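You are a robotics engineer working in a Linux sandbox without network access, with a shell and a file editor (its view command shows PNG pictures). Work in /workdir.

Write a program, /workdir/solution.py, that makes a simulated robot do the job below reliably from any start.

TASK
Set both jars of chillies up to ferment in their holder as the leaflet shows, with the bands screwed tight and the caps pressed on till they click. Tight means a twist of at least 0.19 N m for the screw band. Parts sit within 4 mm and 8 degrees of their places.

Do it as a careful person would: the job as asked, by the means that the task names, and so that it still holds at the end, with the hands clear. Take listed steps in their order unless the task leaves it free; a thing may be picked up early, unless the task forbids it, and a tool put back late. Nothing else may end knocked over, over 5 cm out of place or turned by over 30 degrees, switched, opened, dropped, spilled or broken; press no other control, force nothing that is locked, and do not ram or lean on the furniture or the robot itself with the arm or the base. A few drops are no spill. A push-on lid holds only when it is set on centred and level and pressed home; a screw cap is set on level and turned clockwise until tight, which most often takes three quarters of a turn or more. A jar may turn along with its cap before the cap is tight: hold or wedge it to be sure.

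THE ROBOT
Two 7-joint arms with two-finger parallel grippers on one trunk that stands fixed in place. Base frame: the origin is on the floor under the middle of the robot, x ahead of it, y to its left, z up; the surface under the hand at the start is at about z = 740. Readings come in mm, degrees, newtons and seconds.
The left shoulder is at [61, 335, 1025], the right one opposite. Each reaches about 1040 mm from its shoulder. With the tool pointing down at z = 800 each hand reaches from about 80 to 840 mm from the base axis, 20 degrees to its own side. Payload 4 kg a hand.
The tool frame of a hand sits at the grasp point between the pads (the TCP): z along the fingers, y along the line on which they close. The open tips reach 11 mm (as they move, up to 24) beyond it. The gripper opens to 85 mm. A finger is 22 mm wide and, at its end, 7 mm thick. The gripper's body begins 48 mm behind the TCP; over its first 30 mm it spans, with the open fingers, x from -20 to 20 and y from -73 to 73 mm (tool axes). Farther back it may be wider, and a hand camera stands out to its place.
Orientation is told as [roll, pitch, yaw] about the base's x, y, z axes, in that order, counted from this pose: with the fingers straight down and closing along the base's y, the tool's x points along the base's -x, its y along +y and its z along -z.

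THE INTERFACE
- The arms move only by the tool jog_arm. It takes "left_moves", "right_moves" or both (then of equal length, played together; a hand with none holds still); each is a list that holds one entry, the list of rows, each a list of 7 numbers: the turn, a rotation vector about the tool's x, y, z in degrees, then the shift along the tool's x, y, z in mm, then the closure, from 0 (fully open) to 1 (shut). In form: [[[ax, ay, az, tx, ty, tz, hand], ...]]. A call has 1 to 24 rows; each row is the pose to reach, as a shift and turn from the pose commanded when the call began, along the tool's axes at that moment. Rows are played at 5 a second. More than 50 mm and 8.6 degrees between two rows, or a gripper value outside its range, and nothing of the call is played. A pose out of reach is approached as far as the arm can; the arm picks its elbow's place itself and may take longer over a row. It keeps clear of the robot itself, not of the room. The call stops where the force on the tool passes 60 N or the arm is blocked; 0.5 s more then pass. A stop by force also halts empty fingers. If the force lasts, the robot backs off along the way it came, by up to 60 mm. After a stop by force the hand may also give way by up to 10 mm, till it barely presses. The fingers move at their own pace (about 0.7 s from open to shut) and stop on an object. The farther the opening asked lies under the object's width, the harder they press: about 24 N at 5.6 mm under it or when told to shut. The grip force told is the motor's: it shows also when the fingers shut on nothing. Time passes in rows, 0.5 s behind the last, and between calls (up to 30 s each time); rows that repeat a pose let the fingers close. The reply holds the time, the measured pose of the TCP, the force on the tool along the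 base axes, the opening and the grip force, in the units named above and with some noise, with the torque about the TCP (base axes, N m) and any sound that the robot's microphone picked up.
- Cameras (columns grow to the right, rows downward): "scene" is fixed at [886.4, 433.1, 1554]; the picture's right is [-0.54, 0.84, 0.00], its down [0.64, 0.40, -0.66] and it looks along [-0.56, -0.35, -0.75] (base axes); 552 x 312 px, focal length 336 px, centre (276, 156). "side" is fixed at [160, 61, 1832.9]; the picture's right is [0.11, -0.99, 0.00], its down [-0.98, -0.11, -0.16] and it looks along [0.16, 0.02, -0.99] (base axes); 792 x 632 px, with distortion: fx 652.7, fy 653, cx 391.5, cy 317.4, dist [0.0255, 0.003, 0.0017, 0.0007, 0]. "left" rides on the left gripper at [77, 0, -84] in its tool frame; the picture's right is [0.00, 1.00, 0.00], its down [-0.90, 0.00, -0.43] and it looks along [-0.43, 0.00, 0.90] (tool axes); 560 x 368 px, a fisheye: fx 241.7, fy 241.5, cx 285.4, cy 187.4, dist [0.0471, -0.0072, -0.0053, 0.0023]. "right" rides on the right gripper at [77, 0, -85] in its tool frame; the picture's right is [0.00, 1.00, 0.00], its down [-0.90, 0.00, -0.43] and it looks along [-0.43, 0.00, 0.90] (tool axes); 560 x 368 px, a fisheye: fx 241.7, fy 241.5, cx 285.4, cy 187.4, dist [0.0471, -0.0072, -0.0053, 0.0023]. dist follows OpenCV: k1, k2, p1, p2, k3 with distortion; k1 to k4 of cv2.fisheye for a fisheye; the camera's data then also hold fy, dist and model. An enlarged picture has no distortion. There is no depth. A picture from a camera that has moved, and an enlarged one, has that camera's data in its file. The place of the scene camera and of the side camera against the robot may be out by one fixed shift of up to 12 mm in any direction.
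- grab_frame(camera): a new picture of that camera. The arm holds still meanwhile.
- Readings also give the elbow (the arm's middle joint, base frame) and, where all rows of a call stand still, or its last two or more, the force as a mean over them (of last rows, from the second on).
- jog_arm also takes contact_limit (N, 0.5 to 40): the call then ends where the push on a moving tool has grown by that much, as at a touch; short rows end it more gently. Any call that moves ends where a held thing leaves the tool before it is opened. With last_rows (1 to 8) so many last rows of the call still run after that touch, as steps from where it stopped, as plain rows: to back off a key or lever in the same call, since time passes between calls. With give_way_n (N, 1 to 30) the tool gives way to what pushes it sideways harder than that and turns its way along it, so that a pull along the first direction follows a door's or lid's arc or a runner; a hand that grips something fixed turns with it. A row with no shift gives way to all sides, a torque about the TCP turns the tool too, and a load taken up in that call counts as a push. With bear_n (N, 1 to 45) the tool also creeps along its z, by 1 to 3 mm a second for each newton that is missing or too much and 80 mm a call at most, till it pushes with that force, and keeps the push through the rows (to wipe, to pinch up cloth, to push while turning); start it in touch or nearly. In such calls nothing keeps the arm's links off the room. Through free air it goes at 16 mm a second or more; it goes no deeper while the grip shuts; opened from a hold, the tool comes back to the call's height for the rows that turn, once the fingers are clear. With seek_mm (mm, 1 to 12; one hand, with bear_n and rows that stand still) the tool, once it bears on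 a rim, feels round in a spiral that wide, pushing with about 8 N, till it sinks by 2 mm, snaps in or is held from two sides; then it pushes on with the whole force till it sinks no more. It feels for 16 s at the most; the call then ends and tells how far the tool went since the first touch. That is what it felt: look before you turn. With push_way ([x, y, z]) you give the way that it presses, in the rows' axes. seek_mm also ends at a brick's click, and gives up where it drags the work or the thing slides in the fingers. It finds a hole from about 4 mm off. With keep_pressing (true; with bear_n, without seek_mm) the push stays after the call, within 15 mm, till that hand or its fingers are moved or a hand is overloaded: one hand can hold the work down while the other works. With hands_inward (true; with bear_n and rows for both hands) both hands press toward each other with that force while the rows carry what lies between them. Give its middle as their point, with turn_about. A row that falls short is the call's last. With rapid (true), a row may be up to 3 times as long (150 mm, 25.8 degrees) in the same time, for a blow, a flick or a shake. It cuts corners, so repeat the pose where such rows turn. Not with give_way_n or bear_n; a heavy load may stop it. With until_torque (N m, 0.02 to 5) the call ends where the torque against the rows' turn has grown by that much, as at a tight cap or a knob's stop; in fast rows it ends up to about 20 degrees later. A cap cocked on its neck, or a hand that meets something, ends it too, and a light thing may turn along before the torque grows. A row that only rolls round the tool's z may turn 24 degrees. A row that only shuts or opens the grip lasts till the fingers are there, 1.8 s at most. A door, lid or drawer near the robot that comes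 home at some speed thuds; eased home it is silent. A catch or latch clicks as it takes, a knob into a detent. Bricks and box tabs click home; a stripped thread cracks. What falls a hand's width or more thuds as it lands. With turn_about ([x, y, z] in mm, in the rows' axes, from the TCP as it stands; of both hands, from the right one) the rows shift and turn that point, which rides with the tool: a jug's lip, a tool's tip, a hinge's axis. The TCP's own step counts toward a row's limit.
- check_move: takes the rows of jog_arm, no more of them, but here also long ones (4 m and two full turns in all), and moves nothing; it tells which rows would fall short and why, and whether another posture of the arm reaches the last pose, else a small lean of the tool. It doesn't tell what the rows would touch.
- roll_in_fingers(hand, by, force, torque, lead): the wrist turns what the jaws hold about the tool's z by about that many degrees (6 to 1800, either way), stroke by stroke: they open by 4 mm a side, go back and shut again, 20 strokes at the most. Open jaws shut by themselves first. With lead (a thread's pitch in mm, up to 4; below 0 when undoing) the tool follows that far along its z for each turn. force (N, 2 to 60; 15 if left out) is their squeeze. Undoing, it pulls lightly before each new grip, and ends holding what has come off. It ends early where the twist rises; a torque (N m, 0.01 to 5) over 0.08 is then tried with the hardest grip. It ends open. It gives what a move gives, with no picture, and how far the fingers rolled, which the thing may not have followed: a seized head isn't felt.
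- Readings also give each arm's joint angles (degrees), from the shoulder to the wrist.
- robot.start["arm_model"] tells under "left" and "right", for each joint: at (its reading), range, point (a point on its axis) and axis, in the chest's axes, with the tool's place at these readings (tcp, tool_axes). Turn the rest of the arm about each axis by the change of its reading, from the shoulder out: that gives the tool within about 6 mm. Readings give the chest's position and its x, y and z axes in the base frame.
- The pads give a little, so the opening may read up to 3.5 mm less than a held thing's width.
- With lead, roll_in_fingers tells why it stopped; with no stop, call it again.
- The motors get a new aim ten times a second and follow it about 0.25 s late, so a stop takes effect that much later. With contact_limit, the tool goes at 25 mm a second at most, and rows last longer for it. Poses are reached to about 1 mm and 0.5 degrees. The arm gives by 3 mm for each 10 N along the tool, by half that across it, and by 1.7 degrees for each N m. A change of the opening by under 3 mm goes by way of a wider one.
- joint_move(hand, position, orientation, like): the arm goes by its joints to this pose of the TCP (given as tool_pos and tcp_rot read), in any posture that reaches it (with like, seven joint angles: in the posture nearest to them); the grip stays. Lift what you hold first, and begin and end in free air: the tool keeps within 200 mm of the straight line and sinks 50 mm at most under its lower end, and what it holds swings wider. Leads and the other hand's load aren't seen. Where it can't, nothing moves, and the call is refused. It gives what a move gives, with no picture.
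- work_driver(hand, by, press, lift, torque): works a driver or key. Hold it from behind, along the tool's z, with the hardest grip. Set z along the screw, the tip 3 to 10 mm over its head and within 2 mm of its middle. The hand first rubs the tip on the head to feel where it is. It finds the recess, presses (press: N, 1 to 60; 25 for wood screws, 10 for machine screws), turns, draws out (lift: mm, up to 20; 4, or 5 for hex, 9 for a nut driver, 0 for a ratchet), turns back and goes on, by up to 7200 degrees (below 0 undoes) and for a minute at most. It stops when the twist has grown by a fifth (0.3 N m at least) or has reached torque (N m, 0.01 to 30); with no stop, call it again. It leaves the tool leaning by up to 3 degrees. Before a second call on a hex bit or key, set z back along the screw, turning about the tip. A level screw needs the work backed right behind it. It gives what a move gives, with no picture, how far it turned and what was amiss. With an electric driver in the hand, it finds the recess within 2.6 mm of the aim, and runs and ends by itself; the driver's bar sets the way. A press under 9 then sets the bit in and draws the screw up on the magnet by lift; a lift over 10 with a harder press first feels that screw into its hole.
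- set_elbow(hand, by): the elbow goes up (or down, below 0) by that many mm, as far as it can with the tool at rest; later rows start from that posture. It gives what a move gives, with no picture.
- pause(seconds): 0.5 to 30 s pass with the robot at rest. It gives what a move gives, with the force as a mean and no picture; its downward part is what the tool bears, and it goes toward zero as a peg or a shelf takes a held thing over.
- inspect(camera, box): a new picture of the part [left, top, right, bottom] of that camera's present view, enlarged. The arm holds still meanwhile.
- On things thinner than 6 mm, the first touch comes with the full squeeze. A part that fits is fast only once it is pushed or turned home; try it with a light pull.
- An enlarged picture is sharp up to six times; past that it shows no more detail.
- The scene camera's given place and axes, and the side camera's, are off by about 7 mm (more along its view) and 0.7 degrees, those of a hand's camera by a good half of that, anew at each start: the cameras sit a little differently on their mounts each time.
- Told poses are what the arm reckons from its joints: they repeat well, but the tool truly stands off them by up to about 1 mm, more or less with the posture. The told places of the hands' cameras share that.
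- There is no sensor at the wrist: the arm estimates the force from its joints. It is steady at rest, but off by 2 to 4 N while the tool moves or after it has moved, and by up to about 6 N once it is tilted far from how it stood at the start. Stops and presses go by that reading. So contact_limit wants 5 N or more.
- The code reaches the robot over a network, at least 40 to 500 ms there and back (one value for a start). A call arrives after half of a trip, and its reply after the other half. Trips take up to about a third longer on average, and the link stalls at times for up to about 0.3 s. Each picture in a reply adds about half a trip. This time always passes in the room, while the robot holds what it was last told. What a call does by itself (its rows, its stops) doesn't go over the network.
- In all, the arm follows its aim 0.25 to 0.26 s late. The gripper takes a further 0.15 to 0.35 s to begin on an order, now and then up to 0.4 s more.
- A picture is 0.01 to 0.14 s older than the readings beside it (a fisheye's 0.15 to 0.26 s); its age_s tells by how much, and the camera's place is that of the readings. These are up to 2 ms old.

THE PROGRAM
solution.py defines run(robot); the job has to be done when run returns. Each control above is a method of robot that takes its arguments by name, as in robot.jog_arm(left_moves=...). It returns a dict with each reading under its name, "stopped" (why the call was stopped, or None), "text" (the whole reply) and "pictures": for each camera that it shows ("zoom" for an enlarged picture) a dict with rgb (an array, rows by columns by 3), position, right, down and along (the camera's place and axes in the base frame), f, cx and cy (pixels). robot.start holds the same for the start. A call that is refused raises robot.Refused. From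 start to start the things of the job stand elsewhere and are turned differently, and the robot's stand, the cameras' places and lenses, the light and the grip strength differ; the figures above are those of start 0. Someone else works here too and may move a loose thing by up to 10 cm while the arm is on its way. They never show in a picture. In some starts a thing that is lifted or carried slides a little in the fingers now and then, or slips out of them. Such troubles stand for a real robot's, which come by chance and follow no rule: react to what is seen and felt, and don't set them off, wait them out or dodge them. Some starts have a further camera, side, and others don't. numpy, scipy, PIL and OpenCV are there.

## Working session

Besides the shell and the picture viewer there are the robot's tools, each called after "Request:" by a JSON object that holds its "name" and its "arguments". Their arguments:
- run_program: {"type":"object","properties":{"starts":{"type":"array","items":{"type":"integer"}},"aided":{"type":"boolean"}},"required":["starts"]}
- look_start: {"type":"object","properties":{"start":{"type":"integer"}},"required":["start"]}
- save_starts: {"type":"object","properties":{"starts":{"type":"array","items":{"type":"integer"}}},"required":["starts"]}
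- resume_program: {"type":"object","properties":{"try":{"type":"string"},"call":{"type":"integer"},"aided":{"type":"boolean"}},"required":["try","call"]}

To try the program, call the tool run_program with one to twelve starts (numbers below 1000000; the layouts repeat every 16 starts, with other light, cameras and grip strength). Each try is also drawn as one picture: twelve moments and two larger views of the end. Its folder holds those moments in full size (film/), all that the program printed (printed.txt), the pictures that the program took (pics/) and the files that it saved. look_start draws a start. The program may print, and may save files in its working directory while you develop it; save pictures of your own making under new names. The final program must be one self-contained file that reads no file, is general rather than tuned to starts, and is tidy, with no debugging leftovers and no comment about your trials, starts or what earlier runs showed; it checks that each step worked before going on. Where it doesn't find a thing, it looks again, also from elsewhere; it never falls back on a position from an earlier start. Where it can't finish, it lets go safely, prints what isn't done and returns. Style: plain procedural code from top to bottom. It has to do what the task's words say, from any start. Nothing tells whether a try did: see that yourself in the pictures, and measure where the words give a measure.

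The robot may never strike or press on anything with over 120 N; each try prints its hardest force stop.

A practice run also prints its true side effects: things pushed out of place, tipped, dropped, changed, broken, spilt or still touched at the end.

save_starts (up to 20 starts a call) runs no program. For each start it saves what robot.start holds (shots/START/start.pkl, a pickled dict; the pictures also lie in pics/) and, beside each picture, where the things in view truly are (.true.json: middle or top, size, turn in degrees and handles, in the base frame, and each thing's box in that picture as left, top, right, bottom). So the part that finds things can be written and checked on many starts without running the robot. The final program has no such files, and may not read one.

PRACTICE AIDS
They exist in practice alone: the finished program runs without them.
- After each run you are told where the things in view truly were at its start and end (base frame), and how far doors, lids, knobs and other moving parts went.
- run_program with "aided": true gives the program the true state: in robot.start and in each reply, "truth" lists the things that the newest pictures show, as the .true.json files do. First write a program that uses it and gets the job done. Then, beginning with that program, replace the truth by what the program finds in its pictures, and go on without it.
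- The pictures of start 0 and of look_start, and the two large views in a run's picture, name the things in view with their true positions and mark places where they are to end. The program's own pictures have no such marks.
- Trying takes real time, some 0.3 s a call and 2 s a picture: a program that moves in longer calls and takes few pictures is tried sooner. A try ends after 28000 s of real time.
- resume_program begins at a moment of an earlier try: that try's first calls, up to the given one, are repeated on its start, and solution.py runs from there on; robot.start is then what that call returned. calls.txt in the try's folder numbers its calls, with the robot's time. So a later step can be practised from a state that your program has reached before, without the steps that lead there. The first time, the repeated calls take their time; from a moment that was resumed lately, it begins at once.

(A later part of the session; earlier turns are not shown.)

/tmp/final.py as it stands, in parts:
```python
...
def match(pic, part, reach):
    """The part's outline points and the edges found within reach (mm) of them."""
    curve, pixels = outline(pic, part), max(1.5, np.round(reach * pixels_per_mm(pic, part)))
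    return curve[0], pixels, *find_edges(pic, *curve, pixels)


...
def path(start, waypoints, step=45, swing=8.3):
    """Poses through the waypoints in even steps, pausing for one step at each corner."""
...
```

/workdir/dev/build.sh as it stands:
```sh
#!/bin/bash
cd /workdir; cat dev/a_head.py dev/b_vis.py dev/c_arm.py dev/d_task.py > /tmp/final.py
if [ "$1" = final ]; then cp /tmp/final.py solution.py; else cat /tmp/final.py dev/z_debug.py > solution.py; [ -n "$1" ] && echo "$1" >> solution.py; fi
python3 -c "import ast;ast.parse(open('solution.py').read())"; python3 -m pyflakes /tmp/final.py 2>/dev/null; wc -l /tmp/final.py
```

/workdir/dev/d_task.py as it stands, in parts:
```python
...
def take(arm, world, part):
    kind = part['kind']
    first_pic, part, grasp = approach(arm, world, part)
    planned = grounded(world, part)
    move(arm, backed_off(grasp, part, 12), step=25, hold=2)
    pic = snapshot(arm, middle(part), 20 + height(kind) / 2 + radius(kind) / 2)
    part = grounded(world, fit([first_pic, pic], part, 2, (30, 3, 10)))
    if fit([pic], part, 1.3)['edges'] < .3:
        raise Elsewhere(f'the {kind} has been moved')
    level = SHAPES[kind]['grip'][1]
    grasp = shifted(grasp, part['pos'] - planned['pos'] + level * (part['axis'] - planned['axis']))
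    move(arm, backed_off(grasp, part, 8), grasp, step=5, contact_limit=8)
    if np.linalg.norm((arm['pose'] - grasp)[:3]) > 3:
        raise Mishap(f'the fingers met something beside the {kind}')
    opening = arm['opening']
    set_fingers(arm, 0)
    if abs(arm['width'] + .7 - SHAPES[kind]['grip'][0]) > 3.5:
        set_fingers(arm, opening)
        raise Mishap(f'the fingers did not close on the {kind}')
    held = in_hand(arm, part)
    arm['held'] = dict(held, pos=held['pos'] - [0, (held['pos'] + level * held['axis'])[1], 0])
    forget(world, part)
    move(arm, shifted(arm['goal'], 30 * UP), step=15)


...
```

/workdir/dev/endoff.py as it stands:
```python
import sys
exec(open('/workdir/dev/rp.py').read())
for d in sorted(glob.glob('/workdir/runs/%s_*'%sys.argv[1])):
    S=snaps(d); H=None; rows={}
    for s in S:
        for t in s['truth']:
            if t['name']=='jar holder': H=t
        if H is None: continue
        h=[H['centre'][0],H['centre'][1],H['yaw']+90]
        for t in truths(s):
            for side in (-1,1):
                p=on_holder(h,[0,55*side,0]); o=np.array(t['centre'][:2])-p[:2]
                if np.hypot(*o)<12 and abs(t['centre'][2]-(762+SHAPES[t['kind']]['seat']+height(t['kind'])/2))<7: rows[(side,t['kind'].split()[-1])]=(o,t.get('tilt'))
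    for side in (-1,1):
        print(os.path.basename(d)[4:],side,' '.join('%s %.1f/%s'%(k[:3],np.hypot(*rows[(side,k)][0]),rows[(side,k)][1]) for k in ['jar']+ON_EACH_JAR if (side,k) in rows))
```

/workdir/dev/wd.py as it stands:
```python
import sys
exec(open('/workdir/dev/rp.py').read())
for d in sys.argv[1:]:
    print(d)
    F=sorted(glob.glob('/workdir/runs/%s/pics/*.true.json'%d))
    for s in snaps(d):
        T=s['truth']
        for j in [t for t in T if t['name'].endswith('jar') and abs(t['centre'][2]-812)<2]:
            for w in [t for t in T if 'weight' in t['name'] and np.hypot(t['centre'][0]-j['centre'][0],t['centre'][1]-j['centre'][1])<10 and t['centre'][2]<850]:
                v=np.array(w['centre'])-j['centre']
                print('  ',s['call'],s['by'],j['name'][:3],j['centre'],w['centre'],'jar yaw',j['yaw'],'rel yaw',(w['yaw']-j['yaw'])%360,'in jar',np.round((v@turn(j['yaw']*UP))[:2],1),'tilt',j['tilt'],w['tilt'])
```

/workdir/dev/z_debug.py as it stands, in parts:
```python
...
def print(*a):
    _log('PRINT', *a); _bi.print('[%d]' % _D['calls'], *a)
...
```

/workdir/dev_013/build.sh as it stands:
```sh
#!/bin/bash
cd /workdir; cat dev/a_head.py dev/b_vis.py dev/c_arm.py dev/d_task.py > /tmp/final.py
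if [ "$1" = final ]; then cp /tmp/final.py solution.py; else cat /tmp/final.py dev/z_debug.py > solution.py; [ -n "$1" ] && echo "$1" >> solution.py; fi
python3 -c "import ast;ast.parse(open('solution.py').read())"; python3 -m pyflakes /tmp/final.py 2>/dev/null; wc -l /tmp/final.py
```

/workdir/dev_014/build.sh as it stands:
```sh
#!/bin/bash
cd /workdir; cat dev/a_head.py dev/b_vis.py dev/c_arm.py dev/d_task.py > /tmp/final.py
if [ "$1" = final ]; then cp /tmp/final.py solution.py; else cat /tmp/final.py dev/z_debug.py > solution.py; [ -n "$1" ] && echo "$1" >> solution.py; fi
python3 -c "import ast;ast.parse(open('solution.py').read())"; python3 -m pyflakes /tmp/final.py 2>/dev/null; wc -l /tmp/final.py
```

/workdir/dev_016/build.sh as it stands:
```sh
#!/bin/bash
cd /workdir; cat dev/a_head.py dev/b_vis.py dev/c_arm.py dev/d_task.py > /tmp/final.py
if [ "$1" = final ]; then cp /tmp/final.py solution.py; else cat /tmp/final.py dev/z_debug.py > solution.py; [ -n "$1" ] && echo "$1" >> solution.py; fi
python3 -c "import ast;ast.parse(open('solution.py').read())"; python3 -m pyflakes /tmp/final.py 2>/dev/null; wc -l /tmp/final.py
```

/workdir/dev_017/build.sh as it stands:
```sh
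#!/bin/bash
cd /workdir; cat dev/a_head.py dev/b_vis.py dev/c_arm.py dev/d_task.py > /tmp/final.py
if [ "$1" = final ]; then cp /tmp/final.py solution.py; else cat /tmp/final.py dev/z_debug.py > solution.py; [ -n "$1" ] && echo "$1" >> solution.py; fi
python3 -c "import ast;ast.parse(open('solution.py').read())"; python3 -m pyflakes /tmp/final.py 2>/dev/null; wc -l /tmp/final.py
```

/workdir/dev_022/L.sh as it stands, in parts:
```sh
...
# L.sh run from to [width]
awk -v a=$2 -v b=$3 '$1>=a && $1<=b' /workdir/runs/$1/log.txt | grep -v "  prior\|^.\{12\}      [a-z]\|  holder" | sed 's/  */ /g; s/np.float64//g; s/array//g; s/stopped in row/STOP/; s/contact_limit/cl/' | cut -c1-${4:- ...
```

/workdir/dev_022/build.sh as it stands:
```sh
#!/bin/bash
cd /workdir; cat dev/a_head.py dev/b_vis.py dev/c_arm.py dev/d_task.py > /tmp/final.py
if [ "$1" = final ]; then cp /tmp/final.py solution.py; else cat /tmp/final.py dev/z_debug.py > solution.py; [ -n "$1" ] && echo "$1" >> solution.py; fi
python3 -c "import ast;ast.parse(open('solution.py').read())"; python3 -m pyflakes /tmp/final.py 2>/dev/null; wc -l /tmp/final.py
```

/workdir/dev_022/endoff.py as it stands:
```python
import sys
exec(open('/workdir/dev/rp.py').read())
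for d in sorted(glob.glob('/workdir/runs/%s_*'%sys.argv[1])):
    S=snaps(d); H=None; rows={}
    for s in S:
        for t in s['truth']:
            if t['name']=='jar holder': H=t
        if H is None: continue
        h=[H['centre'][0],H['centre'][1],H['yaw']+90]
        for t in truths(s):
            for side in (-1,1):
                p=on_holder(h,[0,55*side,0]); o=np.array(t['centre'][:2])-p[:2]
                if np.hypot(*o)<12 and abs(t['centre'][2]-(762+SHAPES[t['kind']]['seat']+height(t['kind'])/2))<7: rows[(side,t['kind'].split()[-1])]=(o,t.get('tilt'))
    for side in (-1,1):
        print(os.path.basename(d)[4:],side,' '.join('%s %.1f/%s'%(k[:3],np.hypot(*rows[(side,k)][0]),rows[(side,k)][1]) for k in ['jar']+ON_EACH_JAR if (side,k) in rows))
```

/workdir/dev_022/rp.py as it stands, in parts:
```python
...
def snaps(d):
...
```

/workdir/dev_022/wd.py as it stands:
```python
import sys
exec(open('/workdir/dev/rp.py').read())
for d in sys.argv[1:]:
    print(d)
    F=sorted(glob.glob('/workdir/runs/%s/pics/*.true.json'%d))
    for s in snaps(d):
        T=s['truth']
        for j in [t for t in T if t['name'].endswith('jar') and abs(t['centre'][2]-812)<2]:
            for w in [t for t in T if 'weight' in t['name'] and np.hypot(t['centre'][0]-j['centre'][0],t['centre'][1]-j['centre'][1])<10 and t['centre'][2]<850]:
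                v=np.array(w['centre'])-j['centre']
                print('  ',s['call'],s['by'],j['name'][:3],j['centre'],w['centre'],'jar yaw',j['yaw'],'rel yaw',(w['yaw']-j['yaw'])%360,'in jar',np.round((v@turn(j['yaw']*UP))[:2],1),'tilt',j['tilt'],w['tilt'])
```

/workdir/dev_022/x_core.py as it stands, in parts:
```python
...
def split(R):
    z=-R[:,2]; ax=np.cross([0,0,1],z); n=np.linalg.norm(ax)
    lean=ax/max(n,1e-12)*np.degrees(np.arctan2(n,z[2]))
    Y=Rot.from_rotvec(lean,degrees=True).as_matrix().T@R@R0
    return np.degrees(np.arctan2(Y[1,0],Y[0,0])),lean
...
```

```bash
cd /workdir; awk '$1>=14 && $1<=62' runs/023_start129/log.txt | grep -v "  prior\|^.\{12\}      [a-z]\|MEAS\|loose\|grasp" | sed 's/  */ /g; s/np.float64//g; s/array//g; s/stopped in row/STOP/; s/contact_limit/cl/' | cut -c1-150
```

```text
 15 139.7 mv r [ 488.8 -130.7 814.3 -180. -0.2 -0. ] e [ 0.8 -0.2 -0. ] F [-0.7, 1.6, 1.8] Tz 0.09 w 76.3 {'cl': 8} 
 16 141.8 mv r [ 488.3 -130.7 814.2 -180. -0.2 -0. ] e F [-1.1, 1.1, 1.3] Tz 0.04 w 56.1 
 17 142.8 mv r [ 487.8 -130.1 844.8 -180. -0.2 0.1] e [-0.5 0.4 0.5] F [-0.1, 1.4, -3.3] Tz -0.09 w 56.1 
 17 142.8 SPOT [-29.9 -95. -12. ] cpu 0.1
 18 144.9 mv r [ 490.2 -139.2 844.8 -180. -0.2 -0. ] e [0.1 0.1 0.3] F [-0.2, 0.6, -2.2] Tz -0.21 w 56.1 
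 19 146.3 mv r [ 489.6 -139.4 882.3 -180. -0.2 -0. ] e [-0.5 -0.1 0. ] F [-0.7, 1.3, -3.4] Tz -0.05 w 56.1 
 20 146.3 HELD green jar [ 491.3 -138.8 817.3] tilt 0.4 score 0.78 | err [-0.7 0.9 -0.7] tilt 0 yaw 135.0 tool [ 1.7 -0.9 65. ] [-0. 0.6]
 21 146.3 holder [0.0, -0.0, 0.0, -0.0, 0.0, 0.0] [521.39, 13.48, -3.95] q 0.48 cpu 0.1
 22 148.2 mv r [ 489.6 -139.4 882.2 -180. -0.2 -0. ] e [-0.3 -0.1 -0.1] F [-0.3, 1.5, -3.2] Tz -0.05 w 56.1 {'rough': True} 
 23 148.2 SEEK [522.6 33.9 -3.9] cpu 6.2
 23 148.2 TARGET None pocket [518.8 -21. ]
 23 148.2 SPOT [ -36.2 -105.1 -12. ] cpu 0.1
 24 155.9 mv r [ 482.4 -126.1 882.5 -180. -0.2 -0. ] e [-0.2 0. 0.2] F [0.0, 0.5, -1.8] Tz -0.04 w 56.1 
 25 157.1 mv r [ 482.7 -126.2 883.5 -180. -0.2 -0. ] e [ 0.1 -0.1 0.2] F [0.1, 0.4, -3.0] Tz -0.04 w 56.1 
 26 157.1 HELD green jar [ 484.2 -125.7 818.4] tilt 0.2 score 0.80 | err [ 0.2 0.2 -0.6] tilt 0 yaw 135.0 tool [ 1.5 -0.8 65.1] [-0. 0.4]
 27 157.1 holder [-0.0, 0.0, -0.0, -0.0, 0.0, 0.0] [522.8, 34.07, -3.92] q 1.00 cpu 0.0
 27 157.1 TARGET [519. -20.8] pocket [519. -20.8]
 28 159.9 mv r [ 517. -21.4 870.2 -180. -0.2 0. ] e [-0.6 -0.3 0.1] F [0.0, 0.9, -2.2] Tz -0.06 w 56.1 
 29 160.9 mv r [ 518. -21.3 850. -180. -0.2 0.1] e [ 0.4 -0.2 -0.1] F [-0.2, 0.6, -0.9] Tz 0.0 w 56.1 
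 30 162.6 mv r [ 517.9 -21.1 842.3 -180. -0.1 0.1] e [ 0.2 0.1 18.1] F [-1.8, 1.0, -1.6] Tz -0.08 w 56.1 {'cl': 6} STOP 6 (right hand): the force on t
 31 164.6 mv r [ 517.8 -21.2 826.2 -180. -0.2 0. ] e [-0.1 -0.1 2.1] F [-1.8, 1.2, 4.4] Tz 0.03 w 56.1 {'cl': 7} 
 31 164.6 LOWER above 2.1 foot [519.3 -20.7 -0.9]
 32 166.4 mv r [ 517.7 -21.3 826.2 -180. -0.2 0. ] e F [-0.9, 1.5, 1.9] Tz -0.06 w 72.8 
 33 167.6 mv r [ 517.3 -21.1 859.4 -180. -0.1 0. ] e [-0.6 0. 0.3] F [-0.7, 0.1, -0.9] Tz -0.1 w 72.8 
 34 169.4 mv r [ 504.3 -20.7 930.2 -180. -0.2 0. ] e [ 0.4 0.1 -0.3] F [0.6, 0.0, 0.6] Tz -0.14 w 72.8 
 35 169.4 PLACED green jar [519.8 -21.1 762. ] tilt 0.1 score 0.49 | err [ 0.8 1. -0. ] tilt 0 yaw 135.0 shift [ 0.7 -0.3 -0. ]
 35 169.4 ===== red jar red jar
 36 173.2 mv r [ 430.9 -469.4 1081.9 -180. 0. -0. ] e [0.9 0.6 1.9] F [-0.1, 1.9, 0.6] Tz -0.05 w 72.8 {'rough': True} 
 38 176.1 mv l [363.1 357.5 913.8 -89.9 0.1 0. ] e [-0.2 -0.2 0.4] F [-1.7, 0.4, 1.9] Tz -0.02 w 76.3 
 40 176.1 CLOSE red jar [364.3 363.3 748.6] tilt 0.2 score 0.83 | err [ 1.2 0.4 -1.4] tilt 0 yaw -66.0 cpu 1.1
 42 179.1 mv l [364.1 363.8 879.6 -89.9 0.1 0. ] e [-0.2 0.5 -0.4] F [-2.2, -0.1, 2.2] Tz -0.03 w 76.3 
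 44 182.9 mv l [364.9 363.3 814.4 -90. 0.1 0. ] e [0.7 0. 0.1] F [-1.5, 1.2, 2.1] Tz -0.02 w 76.3 {'cl': 8} 
 45 185.0 mv l [364.4 363.3 814.6 -89.9 0.1 0.1] e F [0.0, 1.5, 1.9] Tz 0.05 w 57.6 
 46 186.0 mv l [364.2 363.6 844.7 -89.9 0.1 0.1] e [-0.2 0.3 0.4] F [-1.0, 0.9, -2.4] Tz -0.15 w 57.6 
 46 186.0 SPOT [-23.8 95.1 -12. ] cpu 0.1
 47 190.1 mv l [ 502.3 183.9 844.2 -179.8 -0.1 -0. ] e [-0.5 -0.2 -0.2] F [-1.2, 1.1, -1.7] Tz 0.02 w 57.6 
 48 191.9 mv l [ 502.2 184. 882.9 -180.3 -0.1 -0.1] e [-0.6 -0.1 0.2] F [-1.7, 0.5, -2.4] Tz 0.07 w 57.6 
 49 191.9 HELD red jar [502.3 184.2 818.3] tilt 0.2 score 0.56 | err [0.5 0.2 0.3] tilt 0 yaw -157.0 tool [-0. -0.3 64.6] [0.3 0.1]
 50 191.9 holder [-0.0, -0.0, 0.0, -0.0, 0.0, 0.0] [524.07, 33.46, -3.68] q 1.00 cpu 0.0
 50 191.9 TARGET [527.6 88.4] pocket [527.6 88.4]
 51 194.6 mv l [ 527.3 87.9 869.7 -180.3 -0.1 -0.1] e [ 0. -0.2 0.1] F [-1.2, 0.9, 0.2] Tz -0.01 w 57.6 
 52 195.5 mv l [ 527.3 88.4 849.5 -180.2 -0. -0.3] e [ 0. 0.3 -0.1] F [-1.5, 0.2, -0.6] Tz 0.05 w 57.6 
 53 198.2 mv l [ 527.5 88.2 827. -180.3 0.1 -0.4] e [ 0.2 -0. 3.3] F [-0.9, 1.6, 1.1] Tz 0.05 w 57.6 {'cl': 6} STOP 9 (left hand): the force on the to
 53 198.2 LOWER above 3.4 foot [527.9 88.6 0.4]
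 54 199.6 mv l [ 527.6 88.2 827.1 -180.3 0.1 -0.4] e F [-0.4, 0.5, 3.1] Tz 0.13 w 71.9 
 55 200.8 mv l [ 527.1 88.4 861.7 -180.2 0.1 -0.4] e [-0.4 0.2 -0.3] F [-1.8, 1.4, 0.7] Tz -0.07 w 71.9 
 56 202.6 mv l [ 512.2 88.3 931.1 -180.2 -0.2 -0.1] e [-0.2 -0.1 0.6] F [-0.3, 0.0, 1.7] Tz 0.03 w 71.9 
 57 202.6 PLACED red jar [528.4 88.5 762. ] tilt 0.0 score 0.55 | err [ 1.4 -0.5 -0. ] tilt 0 yaw -157.0 shift [ 0.8 0.1 -0. ]
 57 202.6 ===== green jar weight
 58 206.8 mv l [ 430.1 469.5 1079.4 -180.2 -0.1 0. ] e [ 0.1 -0.5 -0.6] F [-2.0, 0.5, 1.2] Tz 0.03 w 71.9 {'rough': True} 
 60 210.3 mv r [ 574.9 -324.4 857.8 -180. -0.2 0.1] e [-0.1 0.5 -0.2] F [0.3, 0.2, 0.6] Tz -0.01 w 32.8 
 62 210.3 CLOSE weight [ 576.3 -319.2 750.6] tilt 0.2 score 0.91 | err [ 0.3 -0.2 0.6] tilt 0 yaw -177.0 cpu 0.7
```

```bash
cd /workdir; dev/build.sh "PLAY['bell']=.9"
```

```text
1565 /tmp/final.py
```

Request:
{"name": "run_program", "arguments": {"starts": [113,129,136,140,142,143,144,148], "aided": true}}

```text
start 113: the program ran to its end; ended at 726 s after 452 calls; force stops 0; side effects: none; picture: runs/024_start113/film.png
truly, at the start (base frame, mm): red chilli jar middle [363.0, 358.0, 800.0], turned -66.0 degrees; pickling weight middle [544.0, 380.0, 763.0], turned 59.0 degrees; grommet lid middle [413.0, 102.0, 762.0], turned 111.0 degrees; airlock cup middle [342.0, 201.0, 783.0], turned -3.0 degrees; airlock bell middle [581.0, 147.0, 768.0], turned -137.0 degrees; green chilli jar middle [469.0, -282.0, 800.0], turned 54.0 degrees; pickling weight middle [575.0, -325.0, 763.0], turned -177.0 degrees; grommet lid middle [288.0, -282.0, 754.0], turned 114.0 degrees; airlock cup middle [285.0, -68.0, 773.0], turned -34.0 degrees; airlock bell middle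 [544.0, -122.0, 768.0], turned -109.0 degrees; screw band middle [507.0, 287.0, 758.0], turned 104.0 degrees; airlock cap middle [305.0, 139.0, 754.0], turned -61.0 degrees; screw band middle [648.0, -308.0, 754.0], turned -79.0 degrees; airlock cap middle [395.0, -198.0, 756.0], turned -56.0 degrees; jar holder middle [520.0, 10.0, 765.0], turned -90.0 degrees; blue prep board middle [470.0, 10.0, 753.0], turned -90.0 degrees
truly, at the end (base frame, mm): red chilli jar middle [520.0, 65.0, 812.0], turned -178.0 degrees; pickling weight middle [521.0, 65.0, 845.0], turned 39.0 degrees; grommet lid middle [520.0, 65.0, 868.0], turned 78.0 degrees; airlock cup middle [521.0, 65.0, 898.0], turned 12.0 degrees; airlock bell middle [520.0, 64.0, 910.0], turned 177.0 degrees; green chilli jar middle [519.0, -44.0, 812.0], turned 137.0 degrees; pickling weight middle [517.0, -46.0, 845.0], turned 177.0 degrees; grommet lid middle [519.0, -44.0, 868.0], turned -103.0 degrees; airlock cup middle [518.0, -45.0, 898.0], turned -79.0 degrees; airlock bell middle [517.0, -45.0, 910.0], turned 141.0 degrees; screw band middle [520.0, 65.0, 860.0], turned -127.0 degrees; airlock cap middle [521.0, 65.0, 928.0], turned 102.0 degrees; screw band middle [519.0, -44.0, 860.0], turned 48.0 degrees; airlock cap middle [518.0, -45.0, 928.0], turned 137.0 degrees; yellow drumette middle [620.0, -499.0, 759.0], turned -2.0 degrees; brown drumette middle [620.0, -438.0, 758.0], turned -176.0 degrees
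[452] Both jars are set up.

start 129: the program ran to its end; ended at 656 s after 426 calls; force stops 0; side effects: none; picture: runs/024_start129/film.png
truly, at the start (base frame, mm): red chilli jar middle [363.0, 358.0, 800.0], turned -66.0 degrees; pickling weight middle [544.0, 380.0, 763.0], turned 59.0 degrees; grommet lid middle [413.0, 102.0, 762.0], turned 111.0 degrees; airlock cup middle [342.0, 201.0, 783.0], turned -3.0 degrees; airlock bell middle [581.0, 147.0, 768.0], turned -137.0 degrees; green chilli jar middle [469.0, -282.0, 800.0], turned 54.0 degrees; pickling weight middle [575.0, -325.0, 763.0], turned -177.0 degrees; grommet lid middle [288.0, -282.0, 754.0], turned 114.0 degrees; airlock cup middle [285.0, -68.0, 773.0], turned -34.0 degrees; airlock bell middle [544.0, -122.0, 768.0], turned -109.0 degrees; screw band middle [507.0, 287.0, 758.0], turned 104.0 degrees; airlock cap middle [305.0, 139.0, 754.0], turned -61.0 degrees; screw band middle [648.0, -308.0, 754.0], turned -79.0 degrees; airlock cap middle [395.0, -198.0, 756.0], turned -56.0 degrees; jar holder middle [520.0, 10.0, 765.0], turned -90.0 degrees; blue prep board middle [470.0, 10.0, 753.0], turned -90.0 degrees
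truly, at the end (base frame, mm): red chilli jar middle [519.0, 65.0, 812.0], turned -165.0 degrees; pickling weight middle [518.0, 65.0, 845.0], turned 47.0 degrees; grommet lid middle [519.0, 65.0, 868.0], turned 88.0 degrees; airlock cup middle [519.0, 65.0, 898.0], turned 12.0 degrees; airlock bell middle [519.0, 65.0, 910.0], turned -139.0 degrees; green chilli jar middle [520.0, -45.0, 812.0], turned 131.0 degrees; pickling weight middle [519.0, -45.0, 845.0], turned 170.0 degrees; grommet lid middle [520.0, -45.0, 868.0], turned 8.0 degrees; airlock cup middle [520.0, -45.0, 898.0], turned -78.0 degrees; airlock bell middle [520.0, -46.0, 910.0], turned -32.0 degrees; screw band middle [519.0, 65.0, 860.0], turned -118.0 degrees; airlock cap middle [519.0, 65.0, 928.0], turned 144.0 degrees; screw band middle [520.0, -45.0, 860.0], turned -152.0 degrees; airlock cap middle [520.0, -45.0, 928.0], turned -53.0 degrees; yellow drumette middle [620.0, -499.0, 759.0], turned -2.0 degrees; brown drumette middle [620.0, -438.0, 758.0], turned -176.0 degrees
[426] Both jars are set up.

start 136: the program ran to its end; ended at 685 s after 452 calls; force stops 0; side effects: none; picture: runs/024_start136/film.png
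truly, at the start (base frame, mm): red chilli jar middle [405.0, 380.0, 800.0], turned -125.0 degrees; pickling weight middle [303.0, 355.0, 763.0], turned 158.0 degrees; grommet lid middle [413.0, 262.0, 762.0], turned 146.0 degrees; airlock cup middle [317.0, -235.0, 783.0], turned -154.0 degrees; airlock bell middle [346.0, 184.0, 768.0], turned -143.0 degrees; green chilli jar middle [328.0, -328.0, 800.0], turned -108.0 degrees; pickling weight middle [563.0, -337.0, 763.0], turned 79.0 degrees; grommet lid middle [466.0, -160.0, 762.0], turned 100.0 degrees; airlock cup middle [268.0, 265.0, 783.0], turned 164.0 degrees; airlock bell middle [564.0, 81.0, 768.0], turned -65.0 degrees; screw band middle [552.0, 209.0, 758.0], turned -11.0 degrees; airlock cap middle [375.0, 59.0, 756.0], turned 148.0 degrees; screw band middle [389.0, -186.0, 758.0], turned 170.0 degrees; airlock cap middle [256.0, -119.0, 755.0], turned 62.0 degrees; jar holder middle [470.0, 10.0, 765.0], turned -90.0 degrees; blue prep board middle [420.0, 10.0, 753.0], turned -90.0 degrees
truly, at the end (base frame, mm): red chilli jar middle [469.0, 65.0, 812.0], turned -48.0 degrees; pickling weight middle [469.0, 65.0, 845.0], turned -148.0 degrees; grommet lid middle [470.0, 65.0, 868.0], turned 119.0 degrees; airlock cup middle [470.0, -45.0, 898.0], turned 161.0 degrees; airlock bell middle [470.0, 65.0, 910.0], turned -149.0 degrees; green chilli jar middle [470.0, -45.0, 812.0], turned -29.0 degrees; pickling weight middle [471.0, -44.0, 845.0], turned 67.0 degrees; grommet lid middle [470.0, -45.0, 868.0], turned 88.0 degrees; airlock cup middle [469.0, 65.0, 898.0], turned -167.0 degrees; airlock bell middle [469.0, -45.0, 910.0], turned 59.0 degrees; screw band middle [469.0, 65.0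, 860.0], turned -87.0 degrees; airlock cap middle [469.0, 65.0, 928.0], turned -77.0 degrees; screw band middle [470.0, -45.0, 860.0], turned -59.0 degrees; airlock cap middle [470.0, -45.0, 928.0], turned -176.0 degrees; yellow drumette middle [570.0, -499.0, 759.0], turned -2.0 degrees; brown drumette middle [570.0, -438.0, 758.0], turned -176.0 degrees
[107] red jar: the red jar has been moved
[113] red jar: the red jar is not where it was
[452] Both jars are set up.

start 140: the program ran to its end; ended at 904 s after 463 calls; force stops 0; side effects: none; picture: runs/024_start140/film.png
truly, at the start (base frame, mm): red chilli jar middle [595.0, 183.0, 800.0], turned 74.0 degrees; pickling weight middle [571.0, 398.0, 761.0], turned -56.0 degrees; grommet lid middle [431.0, 257.0, 762.0], turned -68.0 degrees; airlock cup middle [372.0, 111.0, 783.0], turned 64.0 degrees; airlock bell middle [364.0, 329.0, 768.0], turned -70.0 degrees; green chilli jar middle [532.0, -163.0, 800.0], turned -136.0 degrees; pickling weight middle [662.0, -352.0, 763.0], turned 61.0 degrees; grommet lid middle [344.0, -134.0, 757.0], turned -135.0 degrees; airlock cup middle [486.0, 15.0, 766.0], turned -95.0 degrees; airlock bell middle [494.0, -341.0, 768.0], turned -170.0 degrees; screw band middle [511.0, 219.0, 758.0], turned 105.0 degrees; airlock cap middle [653.0, 372.0, 756.0], turned 152.0 degrees; screw band middle [563.0, -354.0, 758.0], turned 72.0 degrees; airlock cap middle [374.0, -246.0, 756.0], turned 149.0 degrees; brown drumette middle [670.0, -438.0, 758.0], turned -176.0 degrees; yellow drumette middle [670.0, -499.0, 759.0], turned -2.0 degrees
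truly, at the end (base frame, mm): red chilli jar middle [569.0, 65.0, 812.0], turned -57.0 degrees; pickling weight middle [569.0, 66.0, 845.0], turned 91.0 degrees; grommet lid middle [569.0, 65.0, 868.0], turned 114.0 degrees; airlock cup middle [569.0, 65.0, 898.0], turned 94.0 degrees; airlock bell middle [570.0, 65.0, 910.0], turned -72.0 degrees; green chilli jar middle [569.0, -45.0, 812.0], turned -52.0 degrees; pickling weight middle [569.0, -45.0, 845.0], turned 53.0 degrees; grommet lid middle [569.0, -46.0, 868.0], turned -141.0 degrees; airlock cup middle [568.0, -46.0, 898.0], turned -42.0 degrees; airlock bell middle [569.0, -46.0, 910.0], turned 82.0 degrees; screw band middle [569.0, 65.0, 860.0], turned -152.0 degrees; airlock cap middle [569.0, 65.0, 928.0], turned 157.0 degrees; screw band middle [569.0, -45.0, 860.0], turned -146.0 degrees; airlock cap middle [568.0, -46.0, 928.0], turned 149.0 degrees; yellow drumette middle [670.0, -499.0, 759.0], turned -2.0 degrees; brown drumette middle [670.0, -438.0, 758.0], turned -176.0 degrees
[463] Both jars are set up.

start 142: the program ran to its end; ended at 679 s after 450 calls; force stops 0; side effects: none; picture: runs/024_start142/film.png
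truly, at the start (base frame, mm): red chilli jar middle [394.0, 282.0, 800.0], turned 159.0 degrees; pickling weight middle [476.0, 306.0, 763.0], turned -106.0 degrees; grommet lid middle [671.0, 470.0, 762.0], turned 174.0 degrees; airlock cup middle [337.0, 172.0, 773.0], turned -156.0 degrees; airlock bell middle [672.0, 83.0, 768.0], turned -10.0 degrees; green chilli jar middle [430.0, -23.0, 800.0], turned 0.0 degrees; pickling weight middle [576.0, -177.0, 763.0], turned -15.0 degrees; grommet lid middle [427.0, -228.0, 762.0], turned 62.0 degrees; airlock cup middle [615.0, 285.0, 783.0], turned -15.0 degrees; airlock bell middle [511.0, -101.0, 768.0], turned 131.0 degrees; screw band middle [579.0, 438.0, 758.0], turned 40.0 degrees; airlock cap middle [419.0, 459.0, 756.0], turned 31.0 degrees; screw band middle [642.0, -256.0, 758.0], turned 151.0 degrees; airlock cap middle [580.0, -61.0, 756.0], turned -34.0 degrees; brown drumette middle [670.0, -338.0, 758.0], turned -176.0 degrees; yellow drumette middle [670.0, -399.0, 759.0], turned -2.0 degrees
truly, at the end (base frame, mm): red chilli jar middle [569.0, 165.0, 812.0], turned 151.0 degrees; pickling weight middle [569.0, 166.0, 845.0], turned -112.0 degrees; grommet lid middle [570.0, 165.0, 868.0], turned 166.0 degrees; airlock cup middle [569.0, 55.0, 898.0], turned -141.0 degrees; airlock bell middle [570.0, 165.0, 910.0], turned 18.0 degrees; green chilli jar middle [569.0, 55.0, 812.0], turned -94.0 degrees; pickling weight middle [571.0, 58.0, 845.0], turned 73.0 degrees; grommet lid middle [569.0, 55.0, 868.0], turned 91.0 degrees; airlock cup middle [570.0, 165.0, 898.0], turned -16.0 degrees; airlock bell middle [569.0, 54.0, 910.0], turned 129.0 degrees; screw band middle [569.0, 165.0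, 860.0], turned 180.0 degrees; airlock cap middle [570.0, 165.0, 928.0], turned 31.0 degrees; screw band middle [569.0, 55.0, 860.0], turned -66.0 degrees; airlock cap middle [569.0, 55.0, 928.0], turned -35.0 degrees; yellow drumette middle [670.0, -399.0, 759.0], turned -2.0 degrees; red drumette middle [670.0, -462.0, 758.0], turned 176.0 degrees
[177] green jar: the fingers did not close on the lid
[183] green jar: the lid is not where it was
[450] Both jars are set up.

start 143: the program ran to its end; ended at 690 s after 448 calls; force stops 0; side effects: none; picture: runs/024_start143/film.png
truly, at the start (base frame, mm): red chilli jar middle [429.0, 246.0, 800.0], turned 136.0 degrees; pickling weight middle [409.0, 414.0, 763.0], turned 77.0 degrees; grommet lid middle [467.0, 22.0, 762.0], turned -45.0 degrees; airlock cup middle [622.0, -36.0, 783.0], turned -148.0 degrees; airlock bell middle [670.0, 285.0, 768.0], turned -5.0 degrees; green chilli jar middle [541.0, -249.0, 800.0], turned 94.0 degrees; pickling weight middle [559.0, -135.0, 763.0], turned -157.0 degrees; grommet lid middle [351.0, 102.0, 759.0], turned 94.0 degrees; airlock cup middle [457.0, 105.0, 783.0], turned -132.0 degrees; airlock bell middle [328.0, -115.0, 758.0], turned 27.0 degrees; screw band middle [710.0, 418.0, 748.0], turned 7.0 degrees; airlock cap middle [518.0, 373.0, 756.0], turned -106.0 degrees; screw band middle [372.0, -200.0, 758.0], turned -14.0 degrees; airlock cap middle [362.0, -28.0, 756.0], turned 79.0 degrees; blue prep board middle [520.0, 110.0, 753.0], turned -90.0 degrees; jar holder middle [570.0, 110.0, 765.0], turned -90.0 degrees
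truly, at the end (base frame, mm): red chilli jar middle [569.0, 165.0, 812.0], turned -146.0 degrees; pickling weight middle [568.0, 166.0, 845.0], turned 66.0 degrees; grommet lid middle [569.0, 55.0, 868.0], turned -35.0 degrees; airlock cup middle [569.0, 55.0, 898.0], turned -133.0 degrees; airlock bell middle [569.0, 165.0, 910.0], turned -152.0 degrees; green chilli jar middle [569.0, 55.0, 812.0], turned -6.0 degrees; pickling weight middle [568.0, 54.0, 845.0], turned -167.0 degrees; grommet lid middle [569.0, 165.0, 868.0], turned 82.0 degrees; airlock cup middle [568.0, 165.0, 898.0], turned -147.0 degrees; airlock bell middle [569.0, 56.0, 910.0], turned 30.0 degrees; screw band middle [569.0, 165.0, 860.0], turned -7.0 degrees; airlock cap middle [568.0, 165.0, 928.0], turned -105.0 degrees; screw band middle [569.0, 55.0, 860.0], turned 123.0 degrees; airlock cap middle [569.0, 55.0, 928.0], turned 79.0 degrees; yellow drumette middle [670.0, -399.0, 759.0], turned -2.0 degrees; red drumette middle [670.0, -462.0, 758.0], turned 176.0 degrees
[448] Both jars are set up.

start 144: the program ran to its end; ended at 758 s after 474 calls; force stops 0; side effects: none; picture: runs/024_start144/film.png
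truly, at the start (base frame, mm): red chilli jar middle [574.0, 419.0, 800.0], turned -80.0 degrees; pickling weight middle [516.0, 245.0, 763.0], turned -114.0 degrees; grommet lid middle [392.0, 280.0, 762.0], turned 71.0 degrees; airlock cup middle [296.0, 355.0, 783.0], turned 150.0 degrees; airlock bell middle [302.0, -46.0, 768.0], turned 36.0 degrees; green chilli jar middle [547.0, -173.0, 800.0], turned -94.0 degrees; pickling weight middle [242.0, -85.0, 758.0], turned -125.0 degrees; grommet lid middle [302.0, -276.0, 762.0], turned -58.0 degrees; airlock cup middle [291.0, 38.0, 783.0], turned 103.0 degrees; airlock bell middle [238.0, -145.0, 750.0], turned 89.0 degrees; screw band middle [292.0, 249.0, 758.0], turned -12.0 degrees; airlock cap middle [275.0, 174.0, 756.0], turned 75.0 degrees; screw band middle [341.0, -168.0, 758.0], turned 38.0 degrees; airlock cap middle [564.0, -264.0, 756.0], turned -38.0 degrees; jar holder middle [470.0, 60.0, 765.0], turned -90.0 degrees; blue prep board middle [420.0, 60.0, 753.0], turned -90.0 degrees
truly, at the end (base frame, mm): red chilli jar middle [470.0, 115.0, 812.0], turned 179.0 degrees; pickling weight middle [471.0, 114.0, 845.0], turned -133.0 degrees; grommet lid middle [470.0, 114.0, 868.0], turned 57.0 degrees; airlock cup middle [470.0, 114.0, 898.0], turned 165.0 degrees; airlock bell middle [471.0, 114.0, 910.0], turned 32.0 degrees; green chilli jar middle [470.0, 4.0, 812.0], turned -7.0 degrees; pickling weight middle [471.0, 4.0, 845.0], turned -143.0 degrees; grommet lid middle [470.0, 4.0, 868.0], turned -78.0 degrees; airlock cup middle [470.0, 4.0, 898.0], turned 57.0 degrees; airlock bell middle [470.0, 5.0, 910.0], turned -27.0 degrees; screw band middle [470.0, 115.0, 860.0],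 turned 110.0 degrees; airlock cap middle [470.0, 114.0, 928.0], turned 147.0 degrees; screw band middle [470.0, 4.0, 860.0], turned 166.0 degrees; airlock cap middle [470.0, 4.0, 928.0], turned -38.0 degrees; yellow drumette middle [570.0, -449.0, 759.0], turned -2.0 degrees; red drumette middle [570.0, -512.0, 758.0], turned 176.0 degrees
[474] Both jars are set up.

start 148: the program ran to its end; ended at 720 s after 473 calls; force stops 0; side effects: none; picture: runs/024_start148/film.png
truly, at the start (base frame, mm): red chilli jar middle [482.0, 432.0, 800.0], turned -81.0 degrees; pickling weight middle [474.0, 323.0, 763.0], turned 178.0 degrees; grommet lid middle [460.0, 238.0, 762.0], turned 131.0 degrees; airlock cup middle [382.0, 148.0, 783.0], turned -72.0 degrees; airlock bell middle [571.0, 18.0, 768.0], turned 177.0 degrees; green chilli jar middle [355.0, -140.0, 800.0], turned 103.0 degrees; pickling weight middle [415.0, -274.0, 763.0], turned 66.0 degrees; grommet lid middle [555.0, -34.0, 762.0], turned 1.0 degrees; airlock cup middle [470.0, -154.0, 783.0], turned -158.0 degrees; airlock bell middle [318.0, 175.0, 768.0], turned -93.0 degrees; screw band middle [311.0, 386.0, 758.0], turned -107.0 degrees; airlock cap middle [241.0, 180.0, 751.0], turned 8.0 degrees; screw band middle [334.0, -264.0, 758.0], turned -175.0 degrees; airlock cap middle [236.0, 85.0, 746.0], turned 10.0 degrees; jar holder middle [470.0, 60.0, 765.0], turned -90.0 degrees; leaflet middle [722.0, 161.0, 873.0], turned -88.0 degrees
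truly, at the end (base frame, mm): red chilli jar middle [465.0, 117.0, 812.0], turned 6.0 degrees; pickling weight middle [467.0, 118.0, 845.0], turned 169.0 degrees; grommet lid middle [465.0, 117.0, 868.0], turned 122.0 degrees; airlock cup middle [465.0, 117.0, 898.0], turned -87.0 degrees; airlock bell middle [468.0, 7.0, 910.0], turned -49.0 degrees; green chilli jar middle [468.0, 6.0, 812.0], turned -174.0 degrees; pickling weight middle [468.0, 6.0, 845.0], turned 56.0 degrees; grommet lid middle [468.0, 6.0, 868.0], turned 43.0 degrees; airlock cup middle [468.0, 7.0, 898.0], turned 157.0 degrees; airlock bell middle [464.0, 117.0, 910.0], turned -95.0 degrees; screw band middle [465.0, 117.0, 860.0], turned 5.0 degrees; airlock cap middle [465.0, 117.0, 928.0], turned 77.0 degrees; screw band middle [468.0, 6.0, 860.0], turned -38.0 degrees; airlock cap middle [468.0, 7.0, 928.0], turned 11.0 degrees; yellow drumette middle [570.0, -449.0, 759.0], turned -2.0 degrees; red drumette middle [570.0, -512.0, 758.0], turned 176.0 degrees
[473] Both jars are set up.
```

```bash
cd /workdir; python3 dev/endoff.py 024; python3 - <<'E'
exec(open('/workdir/dev/rp.py').read())
for d in sorted(glob.glob('/workdir/runs/024_*')):
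    S=snaps(d); last=None; out=[]
    for s in S:
        for t in s['truth']:
            if t['name']=='jar holder':
                p=np.r_[t['centre'][:2],t['yaw']]
                if last is None or np.abs(p-last).max()>.5: out.append((s['call'],p.tolist())); last=p
    if len(out)>1: print(os.path.basename(d),out)
E
cat > dev/tight.py <<'E'
import re,glob,os,sys
for d in sorted(glob.glob('/workdir/runs/%s_*'%sys.argv[1])):
    prev=None; seq=[]; lastcall=None; out=[]
    for l in open(d+'/log.txt'):
        m=re.match(r'\s*(\d+)\s+\S+\s+mv (\w) \[([^\]]*)\]',l)
        if m:
            if m[1]==lastcall: continue
            lastcall=m[1]
            yaw=float(m[3].split()[3])
            if 'until_torque' in l:
                seq.append('%s%s:%d%s'%(m[2],re.search(r"'bear_n': (\d+)",l)[1],prev-yaw,'*' if 'torque grew' in l else ('L' if 'left the' in l or "'rough'" in l else '')))
            prev=yaw
        if 'TIGHT' in l: out.append(' '.join(seq)+' '+l.split()[-1]); seq=[]
    print(os.path.basename(d)[4:],' | '.join(out))
E
python3 dev/tight.py 024
```

```text
start113 -1 jar 1.4/0 wei 3.2/0 lid 1.4/0 ban 1.4/0 cup 2.0/0 bel 3.0/0 cap 2.0/0
start113 1 jar 0.0/0 wei 1.0/0 lid 0.0/0 ban 0.0/0 cup 1.0/0 bel 1.0/0 cap 1.0/0
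start129 -1 jar 0.0/0 wei 1.0/0 lid 0.0/0 ban 0.0/0 cup 0.0/0 bel 1.0/0 cap 0.0/0
start129 1 jar 1.0/0 wei 2.0/0 lid 1.0/0 ban 1.0/0 cup 1.0/0 bel 1.0/0 cap 1.0/0
start136 -1 jar 0.0/0 wei 1.4/0 lid 0.0/0 ban 0.0/0 cup 0.0/0 bel 1.0/0 cap 0.0/0
start136 1 jar 1.0/0 wei 1.0/0 lid 0.0/0 ban 1.0/0 cup 1.0/0 bel 0.0/0 cap 1.0/0
start140 -1 jar 1.0/0 wei 1.0/0 lid 1.4/0 ban 1.0/0 cup 2.2/0 bel 1.4/0 cap 2.2/0
start140 1 jar 1.0/0 wei 1.4/0 lid 1.0/0 ban 1.0/0 cup 1.0/0 bel 0.0/0 cap 1.0/0
start142 -1 jar 1.0/0 wei 3.2/0 lid 1.0/0 ban 1.0/0 cup 1.0/0 bel 1.4/0 cap 1.0/0
start142 1 jar 1.0/0 wei 1.4/0 lid 0.0/0 ban 1.0/0 cup 0.0/0 bel 0.0/0 cap 0.0/0
start143 -1 jar 1.0/0 wei 2.2/0 lid 1.0/0 ban 1.0/0 cup 1.0/0 bel 1.4/0 cap 1.0/0
start143 1 jar 1.0/0 wei 2.2/0 lid 1.0/0 ban 1.0/0 cup 2.0/0 bel 1.0/0 cap 2.0/0
start144 -1 jar 1.0/0 wei 1.4/0 lid 1.0/0 ban 1.0/0 cup 1.0/0 bel 0.0/0 cap 1.0/0
start144 1 jar 0.0/0 wei 1.4/0 lid 1.0/0 ban 0.0/0 cup 1.0/0 bel 1.4/0 cap 1.0/0
start148 -1 jar 1.4/0 wei 1.4/0 lid 1.4/0 ban 1.4/0 cup 0.9/0 bel 0.9/0 cap 0.9/0
start148 1 jar 0.1/0 wei 2.2/0 lid 0.1/0 ban 0.1/0 cup 0.1/0 bel 1.1/0 cap 0.1/0
024_start148 [(5, [470.0, 60.0, -90.0]), (122, [467.0, 62.0, -88.0])]
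start113 l32:76* l38:6* True | r32:66* r38:0* True
start129 l32:72* l38:5* True | r32:74* r38:7* True
start136 l32:70* l38:6* True | r32:61* r38:9* True
start140 l32:94 l38:19* l38:29 l42:16* l42:19* True | r32:66* r38:4* True
start142 l32:72* l38:11* True | r32:64* r38:7* True
start143 l32:67* l38:1* True | l32:73* l38:7* True
start144 l32:70* l38:7* True | r32:68* r38:15* True
start148 l32:64* l38:4* True | r32:68* r38:4* True
```

```bash
cd /workdir; for d in runs/024_*; do grep "PLACED bell\|CENTRE\|PLACED weight" $d/log.txt | sed 's/  */ /g' | awk -v d=${d:14} '{ if ($3=="CENTRE") printf "C "; else {s=$0; sub(/.*shift/,"",s); printf "%s%s ", substr($4,1,1), s} } END {print " <" d}'; done; python3 dev/wd.py 024 2>&1 | tail -20
```

```text
w [-0.2 0.1 0.4] w [-1.2 -2.1 0.3] C w [-1.1 -1. 0.5] b [-0.2 -0.5 -0.1] b [-0.5 0. -0.9]  <113
w [-0.5 0.5 0.5] w [ 1.1 -0. 0.3] b [-0.4 -0.2 -0.1] b [-0.3 -0.6 -0.6]  <129
w [0.1 0.1 0.5] w [-0.7 0.4 0.5] b [-0.3 -0.5 -0.2] b [-0.1 -0.2 -0.3]  <136
w [-0.3 -0.1 0.4] w [ 0.3 -0.2 0.5] b [ 0.7 -0.1 -0.3] b [ 0.4 -0.2 -0. ]  <140
w [ 0. -0.2 0.5] w [0.3 0.8 0.2] b [ 0.3 0.6 -0.3] b [ 0.6 -0.3 -0.2]  <142
w [0.3 0.8 0.2] w [-0.1 -0.1 0.8] b [ 1. 0.2 -0.4] C b [-0.4 -0.1 -0.1] b [-0.3 0.6 -0.1]  <143
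w [0.2 0.1 0.6] w [0.3 0.3 0.6] b [ 0. -0.1 0. ] b [ 0.8 2.5 -0.3] C b [-0.2 1.1 -0.2] C b [-1.1 0.5 -0.2] C b [-0.6 0.1 0. ]  <144
w [0.4 0. 0.2] w [ 0.2 -0.1 0.5] b [-0.8 -0.4 -0.3] C b [-1.1 -0.5 -0.7] C b [-1.6 -0.1 -0.7] C b [-1.5 0.4 -0.5] b [-0.1 0.7 -0.3]  <148
024
Traceback (most recent call last):
  File "/workdir/dev/wd.py", line 6, in <module>
    for s in snaps(d):
             ~~~~~^^^
  File "<string>", line 14, in snaps
FileNotFoundError: [Errno 2] No such file or directory: '/workdir/runs/024/snaps.pkl'
```

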